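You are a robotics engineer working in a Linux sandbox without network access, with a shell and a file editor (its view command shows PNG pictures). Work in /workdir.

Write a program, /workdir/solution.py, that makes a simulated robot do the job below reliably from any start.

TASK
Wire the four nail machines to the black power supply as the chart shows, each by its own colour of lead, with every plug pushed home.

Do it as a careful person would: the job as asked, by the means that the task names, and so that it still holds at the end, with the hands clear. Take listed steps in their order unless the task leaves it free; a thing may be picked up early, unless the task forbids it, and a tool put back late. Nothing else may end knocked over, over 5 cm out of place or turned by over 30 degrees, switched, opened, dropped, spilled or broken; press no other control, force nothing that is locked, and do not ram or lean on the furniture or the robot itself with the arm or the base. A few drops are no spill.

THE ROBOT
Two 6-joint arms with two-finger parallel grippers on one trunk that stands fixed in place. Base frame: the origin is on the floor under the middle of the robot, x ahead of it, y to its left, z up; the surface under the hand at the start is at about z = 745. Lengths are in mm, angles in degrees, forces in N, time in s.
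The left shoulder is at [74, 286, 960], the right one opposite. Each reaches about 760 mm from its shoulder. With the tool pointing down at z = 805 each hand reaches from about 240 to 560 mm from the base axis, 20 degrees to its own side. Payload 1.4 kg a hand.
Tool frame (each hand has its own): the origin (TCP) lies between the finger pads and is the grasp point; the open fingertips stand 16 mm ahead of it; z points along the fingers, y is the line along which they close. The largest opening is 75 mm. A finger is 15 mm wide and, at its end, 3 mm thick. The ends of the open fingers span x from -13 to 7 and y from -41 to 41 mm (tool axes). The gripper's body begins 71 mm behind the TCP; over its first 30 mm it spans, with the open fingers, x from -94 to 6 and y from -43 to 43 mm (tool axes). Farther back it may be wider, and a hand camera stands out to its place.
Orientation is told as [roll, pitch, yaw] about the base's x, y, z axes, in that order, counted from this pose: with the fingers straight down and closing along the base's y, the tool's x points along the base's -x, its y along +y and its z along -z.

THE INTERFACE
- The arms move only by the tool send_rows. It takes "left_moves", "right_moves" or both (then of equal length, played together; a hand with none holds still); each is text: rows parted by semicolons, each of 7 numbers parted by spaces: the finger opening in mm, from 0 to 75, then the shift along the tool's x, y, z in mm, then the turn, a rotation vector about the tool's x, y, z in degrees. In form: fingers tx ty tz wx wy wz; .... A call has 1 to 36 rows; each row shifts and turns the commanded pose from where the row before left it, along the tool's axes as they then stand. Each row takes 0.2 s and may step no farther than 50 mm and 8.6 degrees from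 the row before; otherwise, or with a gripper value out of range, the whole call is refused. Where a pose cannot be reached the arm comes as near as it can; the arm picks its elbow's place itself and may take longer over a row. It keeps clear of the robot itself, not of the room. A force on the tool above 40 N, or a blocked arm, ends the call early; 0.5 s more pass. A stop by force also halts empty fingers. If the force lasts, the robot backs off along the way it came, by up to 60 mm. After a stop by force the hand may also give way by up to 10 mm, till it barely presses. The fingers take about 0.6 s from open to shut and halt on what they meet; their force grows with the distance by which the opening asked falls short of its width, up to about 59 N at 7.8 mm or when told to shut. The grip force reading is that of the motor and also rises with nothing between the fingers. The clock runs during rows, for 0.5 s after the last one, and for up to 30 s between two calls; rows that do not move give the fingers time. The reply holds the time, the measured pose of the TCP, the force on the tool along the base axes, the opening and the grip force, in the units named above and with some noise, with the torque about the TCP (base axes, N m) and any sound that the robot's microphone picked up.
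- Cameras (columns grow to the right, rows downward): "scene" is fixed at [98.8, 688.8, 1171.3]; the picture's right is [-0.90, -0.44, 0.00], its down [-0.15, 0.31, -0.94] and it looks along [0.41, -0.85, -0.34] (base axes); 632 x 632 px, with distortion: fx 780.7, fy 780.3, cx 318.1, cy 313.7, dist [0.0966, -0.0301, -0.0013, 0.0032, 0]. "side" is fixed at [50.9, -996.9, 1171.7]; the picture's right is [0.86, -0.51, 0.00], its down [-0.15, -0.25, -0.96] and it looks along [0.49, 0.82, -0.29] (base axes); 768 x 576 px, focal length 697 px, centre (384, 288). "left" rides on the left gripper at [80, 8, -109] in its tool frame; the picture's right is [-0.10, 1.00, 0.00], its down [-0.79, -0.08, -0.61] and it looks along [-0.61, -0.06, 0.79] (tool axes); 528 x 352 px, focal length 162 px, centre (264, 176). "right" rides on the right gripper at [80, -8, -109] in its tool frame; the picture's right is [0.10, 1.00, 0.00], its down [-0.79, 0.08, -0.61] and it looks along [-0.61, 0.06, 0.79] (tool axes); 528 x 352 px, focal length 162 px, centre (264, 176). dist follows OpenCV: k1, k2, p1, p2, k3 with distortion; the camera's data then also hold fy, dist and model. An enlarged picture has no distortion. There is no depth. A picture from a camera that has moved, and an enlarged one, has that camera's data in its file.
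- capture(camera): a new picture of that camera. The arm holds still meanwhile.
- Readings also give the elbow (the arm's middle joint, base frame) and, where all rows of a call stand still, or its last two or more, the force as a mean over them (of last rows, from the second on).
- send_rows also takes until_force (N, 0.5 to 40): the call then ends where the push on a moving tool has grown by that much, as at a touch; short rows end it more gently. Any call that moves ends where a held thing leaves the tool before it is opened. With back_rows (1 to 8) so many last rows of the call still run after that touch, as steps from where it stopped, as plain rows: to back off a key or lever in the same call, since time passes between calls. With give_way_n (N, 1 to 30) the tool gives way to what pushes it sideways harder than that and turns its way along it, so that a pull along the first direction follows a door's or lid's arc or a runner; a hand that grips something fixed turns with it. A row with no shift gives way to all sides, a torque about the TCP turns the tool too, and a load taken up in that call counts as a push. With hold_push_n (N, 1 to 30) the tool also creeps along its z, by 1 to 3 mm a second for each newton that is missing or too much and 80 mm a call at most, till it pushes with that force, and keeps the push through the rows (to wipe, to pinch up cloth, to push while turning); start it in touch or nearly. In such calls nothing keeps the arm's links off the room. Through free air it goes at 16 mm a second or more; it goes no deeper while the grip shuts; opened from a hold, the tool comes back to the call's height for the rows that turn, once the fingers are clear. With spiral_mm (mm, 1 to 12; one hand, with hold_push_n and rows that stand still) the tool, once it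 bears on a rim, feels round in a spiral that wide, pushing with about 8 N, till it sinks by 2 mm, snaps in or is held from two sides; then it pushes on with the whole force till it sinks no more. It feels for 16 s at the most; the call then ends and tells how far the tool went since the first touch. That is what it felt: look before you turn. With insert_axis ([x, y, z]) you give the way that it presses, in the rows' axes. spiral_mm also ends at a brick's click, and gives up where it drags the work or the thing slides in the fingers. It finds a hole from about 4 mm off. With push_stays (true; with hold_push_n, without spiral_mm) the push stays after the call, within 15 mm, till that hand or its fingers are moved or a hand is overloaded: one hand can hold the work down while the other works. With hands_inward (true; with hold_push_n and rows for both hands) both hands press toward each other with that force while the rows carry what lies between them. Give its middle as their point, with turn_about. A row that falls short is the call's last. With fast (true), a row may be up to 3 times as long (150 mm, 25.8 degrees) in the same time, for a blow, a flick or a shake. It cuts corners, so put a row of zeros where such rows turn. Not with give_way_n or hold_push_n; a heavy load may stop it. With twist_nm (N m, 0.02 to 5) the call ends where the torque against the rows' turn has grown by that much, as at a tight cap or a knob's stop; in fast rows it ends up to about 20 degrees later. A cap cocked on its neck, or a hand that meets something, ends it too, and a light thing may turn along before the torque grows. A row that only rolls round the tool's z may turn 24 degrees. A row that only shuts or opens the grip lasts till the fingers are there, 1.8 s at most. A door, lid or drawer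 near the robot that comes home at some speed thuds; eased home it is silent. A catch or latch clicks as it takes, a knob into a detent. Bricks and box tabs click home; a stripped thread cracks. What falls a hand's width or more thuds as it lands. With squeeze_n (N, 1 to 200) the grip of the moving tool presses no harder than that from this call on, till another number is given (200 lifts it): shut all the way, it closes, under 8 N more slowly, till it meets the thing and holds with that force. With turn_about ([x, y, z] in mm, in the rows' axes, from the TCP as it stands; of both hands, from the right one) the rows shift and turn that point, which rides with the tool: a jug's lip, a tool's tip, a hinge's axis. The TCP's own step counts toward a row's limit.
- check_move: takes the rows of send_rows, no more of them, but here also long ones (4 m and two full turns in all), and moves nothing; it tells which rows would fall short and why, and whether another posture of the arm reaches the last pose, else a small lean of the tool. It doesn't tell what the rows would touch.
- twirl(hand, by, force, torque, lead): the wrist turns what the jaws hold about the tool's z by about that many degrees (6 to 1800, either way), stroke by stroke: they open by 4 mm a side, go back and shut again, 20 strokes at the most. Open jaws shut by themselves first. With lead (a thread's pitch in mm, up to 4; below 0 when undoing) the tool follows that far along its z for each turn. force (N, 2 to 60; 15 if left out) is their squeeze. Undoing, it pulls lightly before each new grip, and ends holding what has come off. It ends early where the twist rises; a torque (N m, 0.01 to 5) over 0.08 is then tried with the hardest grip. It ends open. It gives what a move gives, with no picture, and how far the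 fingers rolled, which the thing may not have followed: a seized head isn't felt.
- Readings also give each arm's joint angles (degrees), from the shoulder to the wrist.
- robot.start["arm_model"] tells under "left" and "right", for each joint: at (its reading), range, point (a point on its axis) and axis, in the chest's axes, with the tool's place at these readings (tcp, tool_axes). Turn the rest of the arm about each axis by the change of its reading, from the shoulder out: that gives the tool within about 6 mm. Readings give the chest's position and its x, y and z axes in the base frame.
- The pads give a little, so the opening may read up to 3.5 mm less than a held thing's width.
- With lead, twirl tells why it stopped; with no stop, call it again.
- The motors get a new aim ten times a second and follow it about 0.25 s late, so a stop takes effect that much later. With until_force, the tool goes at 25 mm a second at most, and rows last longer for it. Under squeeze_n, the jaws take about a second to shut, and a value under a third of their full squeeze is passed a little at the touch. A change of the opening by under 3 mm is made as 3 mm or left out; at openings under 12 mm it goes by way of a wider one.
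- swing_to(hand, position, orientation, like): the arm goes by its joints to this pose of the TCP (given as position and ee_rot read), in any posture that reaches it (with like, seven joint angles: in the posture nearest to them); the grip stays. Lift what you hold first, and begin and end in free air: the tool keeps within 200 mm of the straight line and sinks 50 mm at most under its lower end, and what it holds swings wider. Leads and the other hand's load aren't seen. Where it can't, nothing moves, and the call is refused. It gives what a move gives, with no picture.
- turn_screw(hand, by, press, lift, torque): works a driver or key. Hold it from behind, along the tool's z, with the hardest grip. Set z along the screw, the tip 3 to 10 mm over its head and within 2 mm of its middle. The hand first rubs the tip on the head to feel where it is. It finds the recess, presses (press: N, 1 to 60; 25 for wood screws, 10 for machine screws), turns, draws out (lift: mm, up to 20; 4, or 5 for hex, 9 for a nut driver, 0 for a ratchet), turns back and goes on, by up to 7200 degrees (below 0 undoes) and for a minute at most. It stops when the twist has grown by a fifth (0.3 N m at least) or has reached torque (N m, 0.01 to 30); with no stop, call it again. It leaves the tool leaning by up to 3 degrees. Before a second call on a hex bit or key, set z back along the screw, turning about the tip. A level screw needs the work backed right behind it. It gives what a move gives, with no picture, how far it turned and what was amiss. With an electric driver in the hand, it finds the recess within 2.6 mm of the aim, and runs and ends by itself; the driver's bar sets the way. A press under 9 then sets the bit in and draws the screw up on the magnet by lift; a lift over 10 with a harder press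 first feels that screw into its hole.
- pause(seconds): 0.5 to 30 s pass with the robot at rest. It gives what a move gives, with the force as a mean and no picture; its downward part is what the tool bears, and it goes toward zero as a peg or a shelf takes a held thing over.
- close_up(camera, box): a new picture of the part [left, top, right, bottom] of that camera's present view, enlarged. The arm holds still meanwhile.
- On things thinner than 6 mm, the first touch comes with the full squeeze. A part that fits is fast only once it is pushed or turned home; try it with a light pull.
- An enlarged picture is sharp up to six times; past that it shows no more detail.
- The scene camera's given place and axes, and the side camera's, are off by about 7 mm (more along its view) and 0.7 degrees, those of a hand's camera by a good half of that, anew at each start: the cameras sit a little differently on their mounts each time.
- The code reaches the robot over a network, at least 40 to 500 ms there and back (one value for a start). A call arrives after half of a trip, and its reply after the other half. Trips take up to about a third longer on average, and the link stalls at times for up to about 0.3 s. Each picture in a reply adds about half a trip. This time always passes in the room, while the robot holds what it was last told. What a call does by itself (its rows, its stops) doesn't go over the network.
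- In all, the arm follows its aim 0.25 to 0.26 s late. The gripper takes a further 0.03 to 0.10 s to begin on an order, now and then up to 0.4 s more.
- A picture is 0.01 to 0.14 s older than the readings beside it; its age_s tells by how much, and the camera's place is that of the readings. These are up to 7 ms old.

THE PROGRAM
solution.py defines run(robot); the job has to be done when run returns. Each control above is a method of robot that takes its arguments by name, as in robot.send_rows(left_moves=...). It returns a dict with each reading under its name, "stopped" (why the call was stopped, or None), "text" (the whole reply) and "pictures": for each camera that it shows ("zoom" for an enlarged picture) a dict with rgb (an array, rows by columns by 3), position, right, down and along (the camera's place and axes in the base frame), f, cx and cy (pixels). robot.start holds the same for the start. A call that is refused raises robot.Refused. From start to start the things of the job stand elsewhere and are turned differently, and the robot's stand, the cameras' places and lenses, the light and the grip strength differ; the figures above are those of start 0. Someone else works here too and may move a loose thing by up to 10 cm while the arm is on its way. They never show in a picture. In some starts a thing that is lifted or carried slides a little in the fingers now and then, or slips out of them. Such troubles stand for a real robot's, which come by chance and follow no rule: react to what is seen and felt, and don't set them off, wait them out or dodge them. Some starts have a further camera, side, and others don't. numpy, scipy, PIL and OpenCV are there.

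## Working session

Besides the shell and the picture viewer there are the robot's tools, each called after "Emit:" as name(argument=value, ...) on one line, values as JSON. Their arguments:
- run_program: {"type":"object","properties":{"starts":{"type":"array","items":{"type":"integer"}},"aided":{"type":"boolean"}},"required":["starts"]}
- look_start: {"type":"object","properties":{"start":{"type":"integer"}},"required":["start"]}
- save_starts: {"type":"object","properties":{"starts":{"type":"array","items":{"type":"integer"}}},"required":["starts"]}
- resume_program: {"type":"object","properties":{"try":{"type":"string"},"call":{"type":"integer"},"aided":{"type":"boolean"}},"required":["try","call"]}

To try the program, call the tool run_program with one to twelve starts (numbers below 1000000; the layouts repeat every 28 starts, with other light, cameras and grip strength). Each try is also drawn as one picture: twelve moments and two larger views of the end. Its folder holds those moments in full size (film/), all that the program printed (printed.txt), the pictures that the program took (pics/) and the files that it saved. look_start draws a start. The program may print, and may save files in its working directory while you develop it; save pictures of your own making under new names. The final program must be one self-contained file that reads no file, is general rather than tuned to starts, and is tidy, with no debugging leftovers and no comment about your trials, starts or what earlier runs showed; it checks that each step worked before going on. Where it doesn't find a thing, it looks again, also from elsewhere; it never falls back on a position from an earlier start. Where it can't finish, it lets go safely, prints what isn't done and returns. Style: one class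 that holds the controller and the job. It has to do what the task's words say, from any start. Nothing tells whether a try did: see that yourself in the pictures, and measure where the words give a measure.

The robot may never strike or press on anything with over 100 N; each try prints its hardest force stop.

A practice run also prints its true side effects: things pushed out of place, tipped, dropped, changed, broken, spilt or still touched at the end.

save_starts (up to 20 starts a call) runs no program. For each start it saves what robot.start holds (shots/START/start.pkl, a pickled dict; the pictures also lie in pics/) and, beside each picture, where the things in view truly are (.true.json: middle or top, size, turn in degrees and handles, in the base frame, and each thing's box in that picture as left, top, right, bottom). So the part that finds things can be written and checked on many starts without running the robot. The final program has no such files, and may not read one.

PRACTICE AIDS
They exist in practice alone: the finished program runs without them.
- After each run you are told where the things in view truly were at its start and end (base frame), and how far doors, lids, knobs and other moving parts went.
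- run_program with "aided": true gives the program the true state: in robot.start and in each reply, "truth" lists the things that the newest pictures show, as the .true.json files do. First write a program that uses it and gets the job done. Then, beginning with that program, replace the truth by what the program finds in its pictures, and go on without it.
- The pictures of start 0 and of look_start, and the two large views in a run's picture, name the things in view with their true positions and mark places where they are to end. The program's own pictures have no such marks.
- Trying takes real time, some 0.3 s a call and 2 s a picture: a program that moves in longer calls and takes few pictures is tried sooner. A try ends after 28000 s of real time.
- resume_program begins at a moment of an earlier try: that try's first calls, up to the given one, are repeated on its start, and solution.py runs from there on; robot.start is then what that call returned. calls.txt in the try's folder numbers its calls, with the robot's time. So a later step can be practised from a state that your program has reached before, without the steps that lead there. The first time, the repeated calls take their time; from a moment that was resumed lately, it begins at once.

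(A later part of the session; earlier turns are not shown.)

```bash
cd /workdir && cat src/50_act.py
```

```text
    # ---- handling a plug

    def both_sides(self, arm, hold, style):
        """Two close views of a hold on a lead from above, one from each side of it."""
        spot, aside = (hold.shoulder + style.hold * hold.axis) * [1, 1, 0], 40 * np.cross(UP, hold.axis)
        yaws = yaw_of(hold.axis) + style.flip, yaw_of(self.row.ahead)
        middles = [pose(attitude(yaw, tilt), spot) @ pose(np.eye(3), [-45, 0, -away])
                   for tilt, away in ((0, 140), (15, 140), (30, 140), (30, 95), (45, 95), (35, 60)) for yaw in yaws]
        middles.append(shifted(self.grasp(hold, style), 60 * UP))
        pairs = [[shifted(middle, side * aside) for side in sides]
                 for sides, middle in product(((-1, 1), (0, 1.5), (0, -1.5)), middles)]
        views = []
        for goal in max(pairs, key=lambda pair: min(3, *(self.ease(arm, goal, (0,)) for goal in pair))):
            self.go(arm, goal)
            views.append(self.look(arm, spot + 10 * UP, 5))
        return views

    def locate_plug(self, arm, views, plug, style):
        """Come down over a loose plug and measure it from close by; None if it isn't there or can't be taken."""
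        plug = self.place_plug(views, plug)
        self.log("placed", plug.shoulder, yaw_of(plug.axis).round(), np.degrees(np.arcsin(plug.axis[2])).round(), plug.scores)
        if plug.scores.max() < 0.5 or plug.shoulder[2] > 28 or self.ease(arm, self.grasp(plug, style)) < -1:
            self.log("pick: not there", plug.scores, self.ease(arm, self.grasp(plug, style)))
            return None
        self.go(arm, shifted(self.grasp(plug, style), 60 * UP))
        views = [self.look(arm, self.middle(plug), 3)]
        fit = self.fit_plug(views, plug.colour, plug.shoulder, plug.axis, (3, 4, 2, 3, 2))
        plug = self.unless_flat(views[0], fit, plug)
        self.move(arm, [shifted(self.grasp(plug, style), 24 * UP)], step=12)
        views.insert(0, self.look(arm, self.middle(plug), 3))
        plug = self.fit_plug(views, plug.colour, plug.shoulder, plug.axis, (3, 4, 2, 3, 2))
        self.log("pick", plug.shoulder, yaw_of(plug.axis).round(), np.degrees(np.arcsin(plug.axis[2])).round(), plug.scores)
        return plug if plug.scores[0] > 0.3 and plug.scores.max() > 0.5 else None

    def locate_cable(self, arm, views, hold, style):
        """Find how high a stretch of cable lies, come down over it and centre on it; None if it isn't there."""
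        def cover(view, spots):
            pixels = project(view, spots[:, None] + np.outer(np.arange(-4, 5), hold.axis))
            paint = painted(view.rgb, LEADS[hold.colour]).astype(np.float32)
            return sample(cv2.GaussianBlur(paint, (0, 0), 4), pixels).mean(1)

        spot, left = hold.shoulder + style.hold * hold.axis, np.cross(UP, hold.axis)
        spots = grid(spot, left, unit(hold.eye - spot), np.arange(-6, 7), np.arange(-3, 75)).reshape(-1, 3)
        scores = np.min([cover(view, spots) for view in views], axis=0) - np.linalg.norm(spots - spot, axis=1) / 300
        self.log("placed cable", spots[scores.argmax()] - spot, scores.max().round(2))
        spot = spots[scores.argmax()] if scores.max() > 0.25 else spot
        hold = Record(colour=hold.colour, shoulder=spot - style.hold * hold.axis, axis=hold.axis)
        if self.ease(arm, self.grasp(hold, style)) < -1:
            return None
        self.go(arm, shifted(self.grasp(hold, style), 35 * UP))
        across = np.arange(-12, 12.1, 0.5)
        scores = cover(self.look(arm, spot, 3), spot + np.outer(across, left)) - np.abs(across) / 60
        self.log("pick cable", across[scores.argmax()], scores.max().round(2))
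        hold.shoulder += across[scores.argmax()] * left
        return hold if scores.max() > 0.25 else None

    @staticmethod
    def dangle(style):
        """The height to which the fingers have to rise for a plug taken by its cable to hang free."""
        return 0 if style.hold == BODY_HOLD else min(25 - style.hold, 140)

    def lift(self, arm, start):
        """Raise a lead from a pose; False if two pictures on the way show another one coming along."""
        turned = turn(np.radians(np.copysign(14, wrap(yaw_of(self.row.ahead) - yaw_of(-start[:3, 0])))) * UP)
        along = True
        for goal in (shifted(start, 25 * UP), pose(turned @ start[:3, :3], start[:3, 3] + 50 * UP)):
            if not self.move(arm, [goal]):
                return False
            ends = apply(self.tool(arm), FINGER_END)
            view = self.look(arm, ends, 3)
            across = view.tool[:3, 1]
            back = unit(np.cross(ends - view.camera[:3, 3], across))
            patch = sample(view.rgb, project(view, grid(ends, across, back, np.arange(-14, 14, 0.25), np.arange(-40, 40, 0.25))))
            cores = ndimage.distance_transform_edt(cabled(patch, arm.held.colour)) > 7
            along = along & ndimage.binary_dilation(cores, iterations=8)
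        self.log("  lifted", along.sum() / 16)
        return along.sum() / 16 < 40

    def pick(self, move):
        """Take a lying lead by its plug or cable, draw it back from under other leads and lift it."""
        arm, style, tries = move.arm, move.style, len(self.failed(move.plug))
        by_plug = style.hold == BODY_HOLD
        self.failures.append(Record(place=self.middle(move.plug), style=style))
        arm.opening = OPENING
        views = self.both_sides(arm, move.hold, style)
        hold = (self.locate_plug(arm, views, move.plug, style) if by_plug
                else self.locate_cable(arm, views, move.hold, style))
        if hold is None:
            return False
        goal, axis = self.grasp(hold, style), unit(hold.axis * [1, 1, 0])
        arm.opening = 19 if by_plug else 14
        self.move(arm, [shifted(goal, 17 * UP)], step=10)
        self.creep(arm, shifted(goal, 15 * UP), -UP, 1.5)
        self.creep(arm, goal, -UP, 2.0, pace=6)
        if np.linalg.norm((self.tool(arm) - goal)[:3, 3]) < (4 if move.direct else 6):
            if not by_plug:
                self.sink(arm)
            self.grip(arm, 0, 2)
        arm.held = self.carried(inverse(self.tool(arm)), hold)
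        arm.held.shoulder[1] = arm.held.axis[1] = 0
        self.log("  width", arm.width, (self.tool(arm) - goal)[:3, 3], self.lag(arm))
        least, most = (9.5, 12.5) if by_plug else (1.0, 5.5)
        backs = (50, 35, 25, 15, 8, 0)[int(by_plug) if move.hold.pinned else 3:]
        ends = [shifted(goal, max(8, self.dangle(style) - short) * UP - back * axis)
                for short, back in product((25, 55, 85, 140), backs)]
        end = next((end for end in ends if self.ease(arm, end) > 2), ends[-1])
        above = shifted(goal, (end - goal)[2, 3] * UP)
        if least < arm.width < most and self.move(arm, [above, end][by_plug:], step=8 if by_plug else 20):
            if self.lift(arm, end) or (tries > 2 and arm.width > least):
                self.failures.pop()
                return True
            self.move(arm, [above, shifted(goal, 4 * UP)])
        self.let_go(arm)
        return False

    def let_go(self, arm):
        """Open the fingers and draw them out upward."""
        self.grip(arm, OPENING, 2)
        arm.held = None
        self.nudge(arm, 30 * UP - 15 * self.tool(arm)[:3, 2])

    def lay_down(self, arm, rest, style):
        """Put the held plug on the bench at rest, or where it is if its lead won't go that far."""
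        if arm.width > 1:
            goal, hang = self.grasp(rest, style), self.dangle(style)
            starts = [shifted(goal, max(12, hang) * UP + lead * hang * rest.axis) for lead in (0.6, 0.3, 0)]
            start = next((start for start in starts if self.ease(arm, start) > 0), starts[-1])
            if not (self.go(arm, start) and self.move(arm, [shifted(goal, 12 * UP)])) and arm.width > 1:
                here = self.tool(arm)
                goal = shifted(here, (goal - here)[2, 3] * UP)
                while self.clearance(goal) < 8:
                    goal = shifted(goal, -10 * self.row.ahead)
                self.move(arm, [shifted(goal, (here - goal)[2, 3] * UP), shifted(goal, 12 * UP)])
            if arm.width > 1:
                self.creep(arm, shifted(goal, UP), -UP, 6, pace=8)
        self.let_go(arm)

    def inspect(self, arm, socket, roll):
        """Measure the held plug and the socket in one picture through the fingers; False if either is not seen."""
        aside = 0.35 * (arm.mount[1, 3] + arm.error[7])
        for gap, drop in ((28, 10), (20, 8), (36, 14), (14, 8)):
            goal = self.presenting(arm.held, socket, roll, gap)
            goal = shifted(goal, aside * goal[:3, 1] - drop * UP)
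            if self.reach(arm, goal) < 2:
                continue
            close = np.linalg.norm((goal - self.tool(arm))[:3, 3]) < 45
            if not (self.move(arm, [goal], step=10) if close else self.go(arm, goal)) or arm.width < 8.5:
                return False
            self.creep(arm, goal, socket.axis, 2.0)
            view = self.look(arm, (socket.centre + apply(self.tool(arm), self.middle(arm.held))) / 2, 4)
            plug = self.carried(view.tool, arm.held)
            plug = self.fit_plug([view], plug.colour, plug.shoulder, plug.axis, (2, 1, 3, 1, 8))
            spots = self.rings(view, socket.centre, socket.axis, 7, 7, 3)
            held = self.carried(inverse(view.tool), plug)
            self.log("  inspect", held.shoulder, held.axis, plug.scores, [(round(a, 2), b - socket.centre) for a, b in spots])
            if plug.scores[0] > 0.55:
                arm.held = held
                if spots and spots[0][0] > 0.5:
                    socket.centre = spots[0][1]
                    return True
        return False

    def press(self, arm, socket):
        """Push the held plug straight in, harder and harder; True once it is heard to snap home."""
        def depth(force):
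            return (apply(self.tool(arm), arm.held.shoulder) - socket.centre) @ socket.axis + BARREL - FLEX * force

        def rest():
            return shifted(touch, self.level[:3, :3].T @ socket.axis * np.clip(depths[-1] - depths[0], 0, BARREL))

        touch = shifted(arm.aim, -self.level[:3, :3].T @ socket.axis * max(0, self.lag(arm) @ socket.axis - 3))
        depths = [depth(0)]
        for force in (3, 7, 11, 14, 16, 18, 20, 21.5):
            aim = self.bearing(arm, rest(), socket.centre, force * socket.axis)
            if np.linalg.norm(difference(aim, rest())[1]) > np.radians(37):
                break
            moved = self.send(arm, line(arm.aim, aim, 12))
            depths.append(depth(force))
            if "snap" in self.heard or not moved or (force > 10 and depths[-1] - depths[1] < 1.5 and depths[-1] < 3.5):
                break
        self.send(arm, line(arm.aim, rest(), 12) + [rest()])
        self.log("  press", force, "snap" in self.heard, np.round(depths, 1), self.offs(arm, socket), np.degrees(np.linalg.norm(difference(aim, rest())[1])).round())
        return "snap" in self.heard

    def seat(self, arm, socket):
        """Press the held plug home and let go of it; False if it didn't snap and was drawn out again.

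        A plug that sticks short of home is taken farther back and pressed anew.
        """
        for _ in range(3):
            socket.home = self.press(arm, socket)
            if socket.home:
                break
            place = self.tool(arm)
            self.nudge(arm, -(self.lag(arm) @ socket.axis + 12) * socket.axis)
            self.log("  withdraw", self.lag(arm), arm.width)
            if arm.width < 8.5 or self.lag(arm) @ socket.axis > -8:
                return False
            self.nudge(arm, 10 * socket.axis)
            self.grip(arm, 18, 2)
            self.creep(arm, shifted(place, -4 * socket.axis), -socket.axis, 1.0)
            self.grip(arm, 0, 2)
            arm.held = self.carried(inverse(self.tool(arm)) @ place, arm.held)
            if arm.width < 8.5:
                return False
        socket.plug = True
        self.let_go(arm)
        return True

    def plug_in(self, arm, socket):
        """Bring the held plug home in a socket; where that fails, lay it down in front of it."""
        roll = self.stance(arm, socket)
        for left, up in ((0, 0), (0, 0), (0, -2), (0, 2), (2, 0), (-2, 0)):
            if arm.width < 8.5 or not self.inspect(arm, socket, roll):
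                break
            offset, self.heard = left * np.cross(UP, socket.axis) + up * UP, ""
            goals = [shifted(self.presenting(arm.held, socket, roll, gap), offset) for gap in (16, 8, 3, -2)]
            if not (self.move(arm, goals[:2], step=8) and self.creep(arm, goals[2], socket.axis, 0.8)
                    and self.creep(arm, goals[3], socket.axis, 1.3, pace=1.5)):
                break
            self.log("  touch", self.offs(arm, socket), (arm.aim - arm.read)[:3, 3])
            if self.seat(arm, socket):
                return True
            self.move(arm, goals[:1], step=6)
        self.lay_down(arm, Record(shoulder=socket.centre - 70 * socket.axis, axis=socket.axis), PLUGGING)
        return False

    def offs(self, arm, socket):
        return np.array([socket.axis, np.cross(UP, socket.axis), UP]) @ (apply(self.tool(arm), arm.held.shoulder) - socket.centre)

    def seated(self, socket):
        """The plug that a look from above shows in a socket, or None."""
        for back in (10, 80):
            arm = self.hover(socket.centre - back * self.row.ahead)
            if arm:
                view = self.look(arm, socket.centre - 14 * socket.axis, 4)
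                plugs = [self.fit_plug([view], socket.colour, socket.centre - 2 * socket.axis, socket.axis,
                                       (5, 4, 0.3, 4, 3))]
                if plugs[0].scores[0] < SURE:
                    plugs = self.spot_plugs(view, socket.colour, socket.centre[2])
                for plug in plugs:
                    self.log("  review", socket.name, np.array([socket.axis, np.cross(UP, socket.axis), UP]) @ (plug.shoulder - socket.centre), plug.axis - socket.axis, plug.scores)
                    off = np.linalg.norm(np.cross(plug.shoulder - socket.centre, socket.axis))
                    if plug.scores[0] > SURE and off < (50 if socket.plug else 4):
                        return plug
        return None

    def mend(self, arm, socket):
        """After a failure at a socket: push home a plug that was left in it, or else look where the socket is."""
        plug, roll = self.seated(socket), self.stance(arm, socket)
        if plug is None or roll is None:
            self.find_again(socket)
            return
        gap = (socket.centre - plug.shoulder) @ socket.axis - BARREL
        goal, arm.opening = self.presenting(self.well_held(socket.colour), socket, roll, gap), OPENING
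        self.log("  MEND", gap)
        self.go(arm, shifted(goal, 25 * UP))
        self.creep(arm, goal, -UP, 1.5, pace=6)
        self.grip(arm, 0, 2)
        arm.held, self.heard = self.well_held(socket.colour), ""
        if arm.width < 8.5 or not self.seat(arm, socket):
            self.plug_in(arm, socket)

    # ---- the job

    def next_move(self):
        """Look over the bench, and farther afield if no plug is plain to see, for the next thing to do."""
        views, move = [], None
        for spread in (150, 330, 60):
            guess = bool(views)
            views += self.scan(spread)
            move = self.choose(views, guess)
            if move and (guess or move.plug.scores[0] > SURE):
                break
        return move

    def wire(self):
        """Plug in one plug after the other, and at the end look whether each is still in its socket."""
        for _ in range(60):
            self.ck()
            move = self.next_move()
            if move is None:
                return
            self.log("MOVE", move.plug.colour, move.plug.shoulder.round(), move.socket.name, move.arm.name, vars(move.style),
                     round(move.cost, 1), move.rest and (move.rest.shoulder.round(), round(yaw_of(move.rest.axis))))
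            if not self.pick(move):
                continue
            if not move.direct:
                move.socket.regrips += 1
                self.lay_down(move.arm, move.rest, move.style)
            elif not self.plug_in(move.arm, move.socket):
                self.mend(move.arm, move.socket)
            if not self.empty():
                for socket in sorted(self.inlets + self.outlets, key=lambda socket: socket.centre @ self.row.right):
                    socket.plug = bool(self.seated(socket)) or not self.find_again(socket)
            if not self.empty():
                return

    def work(self):
        try:
            if self.survey():
                self.wire()
        except self.robot.Refused as refusal:
            print(f"The robot refused a call: {refusal}")
        for arm in self.arms:
            if arm.held:
                self.lay_down(arm, Record(shoulder=self.row.middle - 90 * self.row.ahead, axis=self.row.ahead), PLUGGING)
            self.park(arm)
        if not self.voltages:
            print("Not done: the machines, the supply or the chart could not be made out.")
            return
        for socket in self.inlets + self.outlets:
            if not (socket.plug and socket.home):
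                print(f"Not done: the {socket.colour} lead is not home in the {socket.name}.")
```

```bash
cd /workdir && cat src/10_arm.py
```

```text
class Wirer:
    """The controller of both arms and the wiring job."""

    # What an arm's readings miss: six joint zeros, the camera's shift and turn on its mount,
    # the sag of the shoulder and of two wrist joints per mm of lever, and the first joint's play.
    ERROR_MEAN = np.r_[np.zeros(12), 1.8e-5, 9e-5, 14e-5, 0.002]
    ERROR_SPREAD = np.r_[0.02, 0.012, 0.012, [0.05] * 3, 3, 3, 6, [0.005] * 3, 0.6e-5, 3e-5, 5e-5, 0.0006]

    def __init__(self, robot):
        self.robot = robot
        self.level = pose(np.eye(3), -BENCH_GUESS * UP)
        self.arms = [self.make_arm("left", 1), self.make_arm("right", -1)]
        self.views, self.links = [], []
        self.inlets, self.outlets = [], []
        self.row, self.heard = None, ""
        self.voltages, self.failures = {}, []
        self.take(robot.start)
        for arm in self.arms:
            arm.aim = arm.read

    # ---- arm model

    def make_arm(self, name, side):
        start = self.robot.start
        model = start["arm_model"][name]
        chest = pose(np.array(start["chest axes"]).T, start["chest position"])
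        tool = pose(turn(turn_of(np.array(model["tool_axes"]).T)), model["tcp"])
        angles = np.radians(model["at"])[JOINTS]
        picture = start["pictures"][name]
        return Record(
            name=name, side=side, rest=angles, rest_tool=chest @ tool, angles=angles,
            limits=np.radians(model["range"])[JOINTS],
            points=apply(chest, np.array(model["point"])[JOINTS]),
            axes=unit(np.array(model["axis"])[JOINTS] @ chest[:3, :3].T),
            mount=inverse(self.reading(start, name)) @ self.camera_of(picture),
            f=picture["f"], size=np.array(picture["rgb"].shape[1::-1]), gains=np.ones(3),
            error=self.ERROR_MEAN.copy(), play=0.0, opening=start[name + "_gripper_width"], held=None, lost=False)

    @staticmethod
    def reading(reply, name):
        rotation = Rotation.from_euler("xyz", reply[name + "_ee_rot"], degrees=True).as_matrix()
        return pose(rotation @ TOOL_DOWN, reply[name + "_position"])

    @staticmethod
    def camera_of(picture):
        axes = np.c_[picture["right"], picture["down"], picture["along"]]
        return pose(turn(turn_of(axes)), picture["position"])

    @staticmethod
    def chain(arm, angles):
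        """The tool's pose and each joint's point and axis at these angles (base frame)."""
        rotation, shift = np.eye(3), np.zeros(3)
        points, axes = np.empty((6, 3)), np.empty((6, 3))
        for k in range(6):
            points[k], axes[k] = rotation @ arm.points[k] + shift, rotation @ arm.axes[k]
            rotation = rotation @ turn(arm.axes[k] * (angles[k] - arm.rest[k]))
            shift = points[k] - rotation @ arm.points[k]
        return pose(rotation, shift) @ arm.rest_tool, points, axes

    def solve(self, arm, goal):
        """True joint angles for a pose of the tool, or None where it is too far."""
        goal = inverse(self.level) @ goal
        bearing = yaw_of(apply(goal, np.array([-44.0, 0, -166])) - arm.points[0])
        sense = np.sign(arm.axes[0, 2])
        angles = np.radians([sense * bearing, 45, 80, 40, 90, sense * wrap(bearing - yaw_of(-goal[:3, 0]))])
        for _ in range(16):
            tool, points, axes = self.chain(arm, angles)
            shift, spin = difference(goal, tool)
            miss = np.r_[shift, 200 * spin]
            if np.abs(miss).max() < 0.2:
                return angles
            slope = np.vstack([np.cross(axes, tool[:3, 3] - points).T, 200 * axes.T])
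            step = np.linalg.solve(slope.T @ slope + 25 * np.eye(6), slope.T @ miss)
            angles = angles + step * min(1.0, 0.6 / np.abs(step).max())
        return None

    def reach(self, arm, goal):
        """What is left at a pose, in degrees of the tightest joint or mm from the mount; negative if out of reach."""
        angles = self.solve(arm, goal)
        if angles is None:
            return -90.0
        room = np.minimum(angles - arm.limits[:, 0], arm.limits[:, 1] - angles) - np.abs(arm.error[:6])
        x, y, z = apply(self.chain(arm, angles - arm.error[:6])[0], HAND[:, :3]).T
        gap = hand_gap(x - MOUNT[0], np.abs(y) - MOUNT[1], np.maximum(MOUNT[2] - z, z - MOUNT[3]))
        return min(np.degrees(room).min(), np.degrees(angles[2]) - 28, gap - 19)

    def correction(self, arm, angles, play, error):
        """The motion from where the motors read the hand to where it truly is (base frame)."""
        tool, points, axes = self.chain(arm, angles)
        lever = np.sum(np.cross(points[5] + 25 * tool[:3, 2] - points, -UP) * axes, axis=1)
        true = angles + error[:6]
        true[[1, 3, 4]] += error[12:15] * lever[[1, 3, 4]]
        true[0] += error[15] * play
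        return self.chain(arm, true)[0] @ inverse(tool)

    def tool(self, arm):
        return self.level @ self.correction(arm, arm.angles, arm.play, arm.error) @ arm.read

    def as_read(self, arm, goal):
        """What the motors have to read for the tool to be truly at goal."""
        angles = self.solve(arm, goal)
        angles = arm.angles if angles is None else angles - arm.error[:6]
        return inverse(self.level @ self.correction(arm, angles, arm.play, arm.error)) @ goal

    def bearing(self, arm, read, point, force):
        """The aim that makes the soft joints hold a read pose while the tool pushes with a force at a point."""
        angles = self.solve(arm, self.level @ read)
        angles = arm.angles if angles is None else angles
        tool, points, axes = self.chain(arm, angles)
        torques = np.cross(axes, apply(inverse(self.level), point) - points) @ (force @ self.level[:3, :3])
        return self.chain(arm, angles + torques / STIFFNESS)[0] @ inverse(tool) @ read

    def take(self, reply):
        """Keep the readings and the sounds of a reply."""
        self.heard += reply.get("heard") or ""
        for arm in self.arms:
            angles = np.radians(reply[arm.name + "_joint angles"])[JOINTS]
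            arm.play = np.clip(arm.play - (angles[0] - arm.angles[0]) / self.ERROR_MEAN[15], -1, 1)
            arm.angles, arm.read = angles, self.reading(reply, arm.name)
            arm.width = reply[arm.name + "_gripper_width"]

    def other(self, arm):
        return self.arms[arm is self.arms[0]]

    # ---- motion

    def send(self, arm, aims):
        """Lead the commanded pose through some aims; False if the robot stopped early or fell short."""
        for first in range(0, len(aims), 36):
            rows = []
            for aim in aims[first:first + 36]:
                step = inverse(arm.aim) @ aim
                numbers = [arm.opening, *step[:3, 3], *np.degrees(turn_of(step[:3, :3]))]
                rows.append(" ".join(f"{number:.3f}" for number in numbers))
                arm.aim = aim
            reply = self.robot.send_rows(**{arm.name + "_moves": "; ".join(rows)})
            self.take(reply)
            if reply["stopped"]:
                self.take(self.robot.pause(seconds=1.5))
            if reply["stopped"] or "out of reach" in reply["text"]:
                self.log("  SHORT", reply["text"].partition("(row")[2][:80])
                arm.aim, arm.lost = arm.read, True
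                return False
        return True

    def regain(self, arm):
        """Make the commanded pose known again after the robot has changed it, by giving it outright in free air."""
        self.nudge(arm, max(0, 90 - self.tool(arm)[2, 3]) * UP)
        aim = arm.read
        angles = Rotation.from_matrix(aim[:3, :3] @ TOOL_DOWN).as_euler("xyz", degrees=True)
        with suppress(self.robot.Refused):
            self.take(self.robot.swing_to(hand=arm.name, position=aim[:3, 3].tolist(), orientation=angles.tolist(),
                                          like=np.insert(np.degrees(arm.angles), 2, 0).tolist()))
            arm.aim, arm.lost = aim, False

    def lag(self, arm):
        """How far the command is ahead of the hand."""
        return self.level[:3, :3] @ (arm.aim - arm.read)[:3, 3]

    def move(self, arm, goals, step=30.0):
        """Go along straight lines through poses; a carried lead that pulls taut turns the hand back."""
        aims = [arm.aim]
        for goal in goals:
            aims += line(aims[-1], self.as_read(arm, goal), min(step, 20) if arm.held else step, 8.0)
        if not arm.held:
            return self.send(arm, aims[1:] + aims[-1:])
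        done = 0
        for k in range(1, len(aims)):
            if k + 1 == len(aims) or np.linalg.norm((aims[k] - aims[done])[:3, 3]) > 17:
                if not self.send(arm, aims[done + 1:k + 1]) or arm.width < 1:
                    return False
                if np.linalg.norm(self.lag(arm)) > STRAIN:
                    self.log("  STRAIN", self.lag(arm))
                    self.send(arm, aims[max(0, done - 1):k][::-1])
                    return False
                done = k
        return True

    def nudge(self, arm, shift, spin=np.zeros(3)):
        """Shift and turn the commanded pose from where it is."""
        back = self.level[:3, :3].T
        aim = pose(turn(back @ spin) @ arm.aim[:3, :3], arm.aim[:3, 3] + back @ shift)
        return self.send(arm, line(arm.aim, aim, 5.0))

    def creep(self, arm, goal, way, within, pace=3.0):
        """Advance along way to goal in small steps, working off what friction leaves to the sides."""
        for _ in range(16):
            shift = (goal - self.tool(arm))[:3, 3]
            ahead = shift @ way
            aside = shift - ahead * way
            off = np.linalg.norm(aside)
            if (ahead < 1 and off < within) or np.linalg.norm(self.lag(arm)) > 0.7 * STRAIN:
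                break
            step = np.clip(0.8 * ahead, -pace, pace * np.clip(2.5 - off / within, 0, 1))
            if not self.nudge(arm, step * way + aside * min(0.6, 3 / off)):
                return False
        return True

    def sink(self, arm):
        """Let the fingers go on by a few millimetres, till they meet something."""
        for step in (3, 2.5, 2.5, 2.5):
            before = self.tool(arm)
            self.nudge(arm, step * unit(before[:3, 2] - UP))
            if (before - self.tool(arm))[2, 3] < 0.45 * step:
                break

    def grip(self, arm, opening, rows=1):
        arm.opening = opening
        self.send(arm, [arm.aim] * rows)

    def clearance(self, goal, spare=None):
        """The hand's least distance from the machines, the supply and their plugs, but for that in spare."""
        centres, least = apply(goal, HAND[:, :3]), 99.0
        for socket in self.inlets + self.outlets:
            if np.linalg.norm(socket.centre - goal[:3, 3]) < 330:
                depth = (centres - socket.centre) @ socket.axis
                across = np.abs((centres - socket.centre) @ np.cross(socket.axis, UP))
                for half, front, back, top in socket.size + PLUGGED_SIZE * bool(socket.plug and socket is not spare):
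                    gap = hand_gap(across - half, np.maximum(front - depth, depth - back), centres[:, 2] - top)
                    least = min(least, gap)
        return least

    def swing(self, arm, start, goal):
        """Poses on the straight line from start to goal, turning the way that the wrist can."""
        first, last = self.solve(arm, start), self.solve(arm, goal)
        if first is None or last is None:
            return line(start, goal, 40, 16)
        count = int(max(np.degrees(np.abs(last - first).max()) / 15, np.linalg.norm((goal - start)[:3, 3]) / 55)) + 1
        return [pose((self.level @ self.chain(arm, first + k * (last - first))[0])[:3, :3],
                     (start + k * (goal - start))[:3, 3]) for k in np.arange(1, count + 1) / count]

    def travel(self, arm, goal):
        """Go to a pose by the lowest way that the arm can follow clear of the station."""
        if arm.lost and not arm.held:
            self.regain(arm)
        start, routes = self.tool(arm), []
        for height, retreat in product((75, 110, 150), (0, 50, 100, -50)):
            back = -retreat * self.row.ahead if self.row else 0
            ends = [shifted(end, max(0, height - end[2, 3]) * UP + back * ((self.clearance(end) < 60) == (retreat > 0)))
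                    for end in (start, goal)]
            route = [ends[0], *self.swing(arm, *ends), goal]
            flaw = max(max(0, 15 - self.clearance(stop)) + max(0, 2 - self.reach(arm, stop)) / 4 for stop in route[:-1])
            routes.append((flaw, len(routes), route))
            if flaw == 0:
                break
        route = min(routes)[2]
        return self.move(arm, [b for a, b in zip([start] + route, route) if np.abs(a - b).max() > 0.01 or b is goal])

    def park(self, arm):
        goal = pose(attitude(0, 5), [260, 420 * arm.side, 230])
        if np.linalg.norm((self.tool(arm) - goal)[:3, 3]) > 30:
            self.travel(arm, goal)

    def go(self, arm, goal):
        """Travel with the other arm out of the way."""
        self.park(self.other(arm))
        return self.travel(arm, goal) or (not arm.held and self.travel(arm, goal))
```

```bash
cd /workdir && cat src/40_plan.py
```

```text
    # ---- choosing the next plug

    def empty(self, colour=None):
        """The sockets that still wait for a plug, from left to right."""
        sockets = [s for s in self.inlets + self.outlets if not s.plug and colour in (None, s.colour)]
        return sorted(sockets, key=lambda socket: socket.centre @ self.row.right)

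    def filled(self, colour):
        return [socket for socket in self.inlets + self.outlets if socket.plug and socket.colour == colour]

    def hover(self, spot):
        """Bring a hand high over a spot on the bench, facing the row; returns its arm, or None."""
        for arm, tilt in product(self.arms[::1 if spot[1] > -80 else -1], (0, 15, 30)):
            goal = pose(attitude(yaw_of(self.row.ahead), tilt), np.r_[spot[:2], 150])
            if self.reach(arm, goal) > 2:
                self.go(arm, goal)
                return arm
        return None

    def scan(self, spread):
        """Views from above of the bench in front of the row, to both sides of its middle."""
        row = self.row
        nearest = min(self.arms, key=lambda arm: np.linalg.norm(self.tool(arm)[:3, 3] - row.middle))
        arms = (self.hover(row.middle - side * spread * row.right - back * row.ahead)
                for side, back in product((nearest.side, -nearest.side), (45, 175)))
        return [self.look(arm, self.tool(arm)[:3, 3] * [1, 1, 0], 1.5) for arm in arms if arm]

    def mosaic(self, views):
        """One view of the bench from straight above, each part taken from the view that shows it most steeply."""
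        row = self.row
        points = grid(row.middle + 3 * UP, row.right, -row.ahead, np.arange(-560, 560), np.arange(-80, 320))
        rgb, eyes, steepest = np.zeros(points.shape, np.uint8), points + 250 * UP, np.zeros(points.shape[:2])
        for view in views:
            pixels = project(view, points)
            steep = in_sight(view, pixels) * unit(view.camera[:3, 3] - points)[..., 2]
            rgb[steep > steepest] = sample(view.rgb, pixels)[steep > steepest]
            eyes[steep > steepest] = view.camera[:3, 3]
            steepest = np.maximum(steepest, steep)
        return Record(rgb=rgb, points=points, eyes=eyes, seen=steepest > 0.6, f=1e5, centre=np.array([560, 80]),
                      camera=pose(np.c_[row.right, -row.ahead, -UP], row.middle + 1e5 * UP))

    def loose_plugs(self, views, colour):
        """The plugs of a colour that lie in front of the row, each as the best view shows it."""
        found, plugs = [], []
        for view in views:
            spotted = self.spot_plugs(view, colour)
            rays = unit(np.reshape([self.middle(plug) - plug.eye for plug in spotted], (-1, 3)))
            loose = np.ones(len(spotted), bool)
            for socket in self.filled(colour):
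                gaps = np.linalg.norm(np.cross(socket.centre - 14 * socket.axis - view.camera[:3, 3], rays), axis=1)
                loose &= gaps > np.clip(gaps.min(initial=40), 12, 40)
            for plug, ray in zip(compress(spotted, loose), rays[loose]):
                place = self.middle(plug) - self.row.middle
                if abs(place @ self.row.right) < 520 and place @ self.row.ahead < 70:
                    found.append((plug.scores[0] - 0.6 * ray[2], plug))
        for _, plug in sorted(found, key=lambda entry: -entry[0]):
            if all(np.linalg.norm(self.middle(plug) - self.middle(other)) > 12 for other in plugs):
                plugs.append(plug)
        return plugs[:len(self.empty(colour))]

    @staticmethod
    def lead_maps(bench, colour):
        """Where the bench shows a lead, where the others, and how likely that lead runs at each place."""
        own, others = np.minimum(1, strength(bench.rgb, LEADS[colour]) / 0.15), cabled(bench.rgb, colour)
        return Record(**vars(bench), colour=colour, own=own, others=others,
                      track=cv2.GaussianBlur(np.maximum(own, 0.3 * others), (0, 0), 1.2))

    @staticmethod
    def follow(lead, start, yaw, length):
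        """Points, a millimetre apart, along a lead from a place and direction on, as far as it shows."""
        path, bends, unseen = [start], np.arange(-32, 33, 4), 0
        while len(path) < length and unseen < 6:
            ways = np.array([heading(yaw + bend) for bend in bends])
            ahead = sample(lead.track, project(lead, path[-1] + ways[:, None] * np.arange(2, 30)[:, None]))
            yaw += bends[np.argmax(ahead[:, :12].mean(1) + 0.3 * ahead.mean(1) - np.abs(bends) / 300)]
            path += [path[-1] + step * heading(yaw) for step in range(1, 6)]
            unseen = (unseen + 1) * (sample(lead.own, project(lead, np.array([path[-5:]]))).mean() < 0.3)
        return np.array(path[:len(path) - 5 * unseen])

    def loose_ends(self, lead, known):
        """Ends of a lead, away from some known places, at which no plug could be made out."""
        mask = lead.seen & painted(lead.rgb, LEADS[lead.colour])
        thick = cv2.distanceTransform(mask.astype(np.uint8), cv2.DIST_L2, 5) > 4
        blobs = ndimage.binary_dilation(thick, iterations=5)
        seeds, ends = lead.points[mask & ~blobs & (lead.track > 0.7)], []
        while len(seeds) > 60:
            seed = seeds[len(seeds) // 2]
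            near = seeds[np.linalg.norm(seeds - seed, axis=1) < 10]
            yaw, halves = yaw_of(np.linalg.svd(near - near.mean(0))[2][0]), []
            for way in (yaw, yaw + 180):
                half = self.follow(lead, seed, way, 600)
                inside = np.cumsum(sample(blobs.astype(np.float32), project(lead, half[None]))[0])
                halves.append(half[inside < 30])
            path = np.concatenate([halves[0][::-1], halves[1]])
            seeds = seeds[np.linalg.norm(seeds[:, None] - np.r_[path[::4], [seed]], axis=2).min(1) > 6]
            for end in (path, path[::-1]) if len(path) > 110 else ():
                if all(np.linalg.norm((end[:60] - place)[:, :2], axis=1).min() > gap for place, gap in known):
                    ends.append(Record(colour=lead.colour, shoulder=end[0], axis=unit(end[0] - end[30]),
                                       scores=[0.0], path=end))
        return ends

    @staticmethod
    def holds(lead, plug):
        """For each hold along a plug's lead: a plug in line with the lead there, and what other leads do to it."""
        path, found = plug.path, {}
        hidden = cv2.dilate(lead.others, np.ones((5, 5))) * (cv2.dilate(lead.own, np.ones((3, 3))) < 0.8)
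        under = sample(hidden, project(lead, path[None]))[0] > 0.5
        for k in {-int(style.hold) for style in GRIPS if 8 - style.hold < len(path)}:
            axis = unit((path[k - 8] - path[k + 8]) * [1, 1, 0])
            landing = grid(path[k], axis, np.cross(UP, axis), np.arange(-8, 9), np.arange(-11, 12))
            if plug.scores[0] or k > 60:
                found[-k] = Record(colour=plug.colour, shoulder=path[k] + k * axis, axis=axis,
                                   eye=sample(lead.eyes, project(lead, path[k][None, None]).round())[0, 0],
                                   crowding=min(1.0, sample(lead.others, project(lead, landing)).sum() / 50),
                                   pinned=under[:k].any(), covered=under[max(0, k - 8):k + 50].any())
        return found

    @staticmethod
    def grasp(plug, style):
        """The tool's pose for taking a lead, with the fingers' ends just off the bench or past what they take."""
        pitch = np.degrees(np.arcsin(plug.axis[2])) * (style is PLUGGING)
        rotation = (turn(np.radians(style.roll) * plug.axis)
                    @ attitude(yaw_of(plug.axis) + style.flip, style.tilt + pitch - np.clip(pitch, -4, 4)))
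        x, y, z = plug.shoulder + style.hold * plug.axis
        height = max(z - PLUG_RADIUS - 1, np.clip(z - 3.5, -2.5, 0)) + np.abs(rotation[2, :2]) @ [6.5, 8]
        return pose(rotation, [x, y, height] - rotation @ FINGER_END)

    def ease(self, arm, goal, heights=(0, 30, 60)):
        """The least of the joints' room in degrees and the hand's in mm, for coming down to a pose."""
        return min(2 * self.clearance(goal) - 8, *(self.reach(arm, shifted(goal, up * UP)) for up in heights))

    @staticmethod
    def presenting(held, socket, roll, gap):
        """The tool's pose that puts a held plug in line with a socket, its tip a gap short of it."""
        def axes(ahead, up):
            left = unit(np.cross(up, ahead))
            return np.c_[ahead, left, np.cross(ahead, left)]
        rotation = axes(socket.axis, turn(np.radians(roll) * socket.axis) @ UP) @ axes(held.axis, -UP).T
        return pose(rotation, socket.centre - (BARREL + gap) * socket.axis - rotation @ held.shoulder)

    @staticmethod
    def carried(frame, plug):
        """A plug in other axes."""
        return Record(colour=plug.colour, shoulder=apply(frame, plug.shoulder), axis=frame[:3, :3] @ plug.axis)

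    def well_held(self, colour):
        """A plug in tool axes, as it lies in the grip for plugging."""
        plug = Record(colour=colour, shoulder=PLUG_RADIUS * UP, axis=heading(0))
        return self.carried(inverse(self.grasp(plug, PLUGGING)), plug)

    def stance(self, arm, socket):
        """The sideways lean with which an arm can push a plug into a socket, or None."""
        held = self.well_held(socket.colour)
        for run_up, roll in product((20, 12), arm.side * np.array([0, -8, -16, 8, 16])):
            if all(self.reach(arm, self.presenting(held, socket, roll, gap)) > 5 for gap in (-BARREL, run_up)):
                return roll
        return None

    def resting_place(self, bench, move):
        """Where to lay a plug down so that it can be taken afresh for its socket, and at what cost; or None."""
        row, plug, socket, hold = self.row, move.hold, move.socket, move.style.hold
        takers = [taker for taker in self.arms if self.stance(taker, socket) is not None]
        room = cv2.distanceTransform((bench.seen & (cabled(bench.rgb) < 0.5)).astype(np.uint8), cv2.DIST_L2, 5)
        places = grid(row.middle + PLUG_RADIUS * UP, row.right, row.ahead,
                      np.arange(-390, 391, 13), np.arange(-190, 20, 13))
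        basic = (np.linalg.norm(places - self.middle(plug), axis=2) / 150
                 + np.linalg.norm(places - socket.centre, axis=2) / 300
                 + np.maximum(0, (places - row.middle) @ row.ahead + 30 - hold / 3) / 25)
        options = []
        for yaw in range(-90, 91, 15):
            axis = heading(yaw_of(row.ahead) + yaw)
            free = np.min([sample(room, project(bench, places + along * axis)) + spare
                           for along, spare in ((0, 0), (18, 6), (-18, 6), (-45, 16))], axis=0)
            scatter = np.maximum(0, -hold / 2 - sample(room, project(bench, places + hold / 4 * axis)))
            overhang = np.maximum(0, (row.middle - places + (150 - hold) * axis) @ row.ahead - APRON)
            costs = (basic + np.maximum(0, 28 - free) / 5 + scatter / 15 + abs(yaw) / 90
                     + overhang / (150 if self.filled(plug.colour) else 10)
                     + abs(wrap(yaw_of(axis) - yaw_of(plug.axis))) / 250
                     + 2 * self.buried(move.others, places - 60 * axis, move.plug.path[-1]))
            options += [(cost, place + 14 * axis, axis) for cost, place in zip(costs[free > 6], places[free > 6])]
        spring, heights = min(0.8, 0.4 + 0.2 * socket.regrips), {0, max(0, self.dangle(move.style) - 60)}
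        for cost, shoulder, axis in sorted(options, key=lambda option: option[0])[:2500]:
            laid = Record(shoulder=shoulder, axis=axis, cost=cost)
            sprung = Record(shoulder=shoulder, axis=heading(yaw_of(axis) + spring * wrap(yaw_of(plug.axis) - yaw_of(axis))))
            goal, lies = self.grasp(laid, move.style), [self.grasp(lie, PLUGGING) for lie in (sprung, laid)]
            if (all(self.ease(move.arm, shifted(goal, up * UP)) > 3 for up in heights)
                    and any(all(self.ease(taker, lie) > 7 for lie in lies) for taker in takers)):
                return laid
        return None

    def failed(self, plug):
        """The picks that went wrong where a plug lies."""
        return [failure for failure in self.failures if np.linalg.norm(failure.place - self.middle(plug)) < 20]

    def lying(self, views, bench, colour, guess):
        """The loose ends of a lead, each with the path of its cable and the places to hold it."""
        sockets, lead = self.empty(colour), self.lead_maps(bench, colour)
        plugs = self.loose_plugs(views, colour)
        for plug in plugs:
            body = plug.shoulder - np.outer(np.arange(38), plug.axis)
            plug.path = np.concatenate([body[:-1], self.follow(lead, body[-1], yaw_of(-plug.axis), 170)])
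        sure = [(plug.path[min(45, len(plug.path) - 1)], 5) for plug in plugs if plug.scores[0] > SURE]
        ends = []
        if guess and len(sure) < len(sockets):
            ends = self.loose_ends(lead, sure + [(socket.centre, 70) for socket in self.filled(colour)])
        for plug in plugs + ends:
            plug.holds, plug.twisting = self.holds(lead, plug), None
            free = [-k for k, hold in plug.holds.items() if hold.crowding < 0.3 and not hold.covered]
            plug.spot = plug.path[max(20, min(free, default=0))]
            self.log("seen", plug.colour, *plug.shoulder[:2].round(), round(yaw_of(plug.axis)), round(plug.scores[0], 2),
                     " ".join(f"{-k}:{h.crowding:.1f}" + "c" * int(h.covered) for k, h in sorted(plug.holds.items())[::-1]))
        if len(plugs) == 2:
            right = np.cross(plugs[0].axis + plugs[1].axis, UP)
            for plug, socket in zip(sorted(plugs, key=lambda plug: plug.shoulder @ right), sockets[::-1]):
                plug.twisting = socket
        return plugs + ends

    @staticmethod
    def buried(plugs, start, end):
        """How many of some plugs a cable would crowd that came to lie from start to end."""
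        count, way = 0, end - start
        for plug in plugs:
            share = np.clip(np.sum((plug.spot - start) * way, -1) / np.sum(way ** 2, -1), 0, 1)[..., None]
            gap = np.linalg.norm((start + share * way - plug.spot)[..., :2], axis=-1)
            count = count + np.clip((45 - gap) / 30, 0, 1)
        return count

    def moves(self, plug, others):
        """The ways to take a plug to each of its sockets, with their costs; those that disturb little go first."""
        sockets, failures = self.empty(plug.colour), self.failed(plug)
        for arm, socket in product(self.arms, sockets):
            able, front = self.stance(arm, socket) is not None, socket.centre - 110 * socket.axis
            drawn = np.linalg.norm(socket.centre - plug.path[-1]) - len(plug.path)
            upset = (6 * self.buried(others, front, plug.path[-1]) + 6 * (socket is plug.twisting)
                     + (drawn / 50 if len(sockets) == 2 else 1.5 + drawn / 200))
            for style in (style for style in GRIPS if style.hold in plug.holds):
                hold, direct = plug.holds[style.hold], able and style is PLUGGING
                cost = (upset + 40 * np.clip(0.7 - plug.scores[0], 0, 0.25) + 7 * hold.crowding + 8 * hold.covered
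                        + (BODY_HOLD - style.hold) / 60 * len(sockets) + style.flip / 180 + abs(style.roll) / 30
                        + (2 + socket.regrips) * (not direct) - 3 * bool(socket.regrips)
                        + sum(0.5 + 2 * (failure.style.hold == style.hold) + 2 * (failure.style == style)
                              for failure in failures))
                yield Record(cost=cost, plug=plug, others=others, hold=hold, arm=arm, style=style, socket=socket,
                             direct=direct)

    def choose(self, views, guess):
        """The most promising next move: a plug, its socket, the arm and grip, and where to regrip if need be.

        With guess, a lead may also be taken near an end whose plug is not made out.
        """
        bench, best, searches = self.mosaic(views), None, 0
        plugs = [plug for colour in LEADS if self.empty(colour) for plug in self.lying(views, bench, colour, guess)]
        sure = [plug for plug in plugs if plug.scores[0] > SURE]
        moves = [move for plug in plugs for move in self.moves(plug, [other for other in sure if other is not plug])]
        for move in sorted(moves, key=lambda move: move.cost):
            if best and move.cost >= best.cost:
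                break
            ease = self.ease(move.arm, self.grasp(move.hold, move.style))
            if ease < 1 or (not move.direct and searches > (6 if best else 24)):
                continue
            searches += not move.direct
            move.rest = None if move.direct else self.resting_place(bench, move)
            move.cost += max(0, 5 - ease) / 5 + (move.rest.cost - 1 if move.rest else 0)
            if (move.direct or move.rest) and not (best and best.cost <= move.cost):
                best = move
        return best
```

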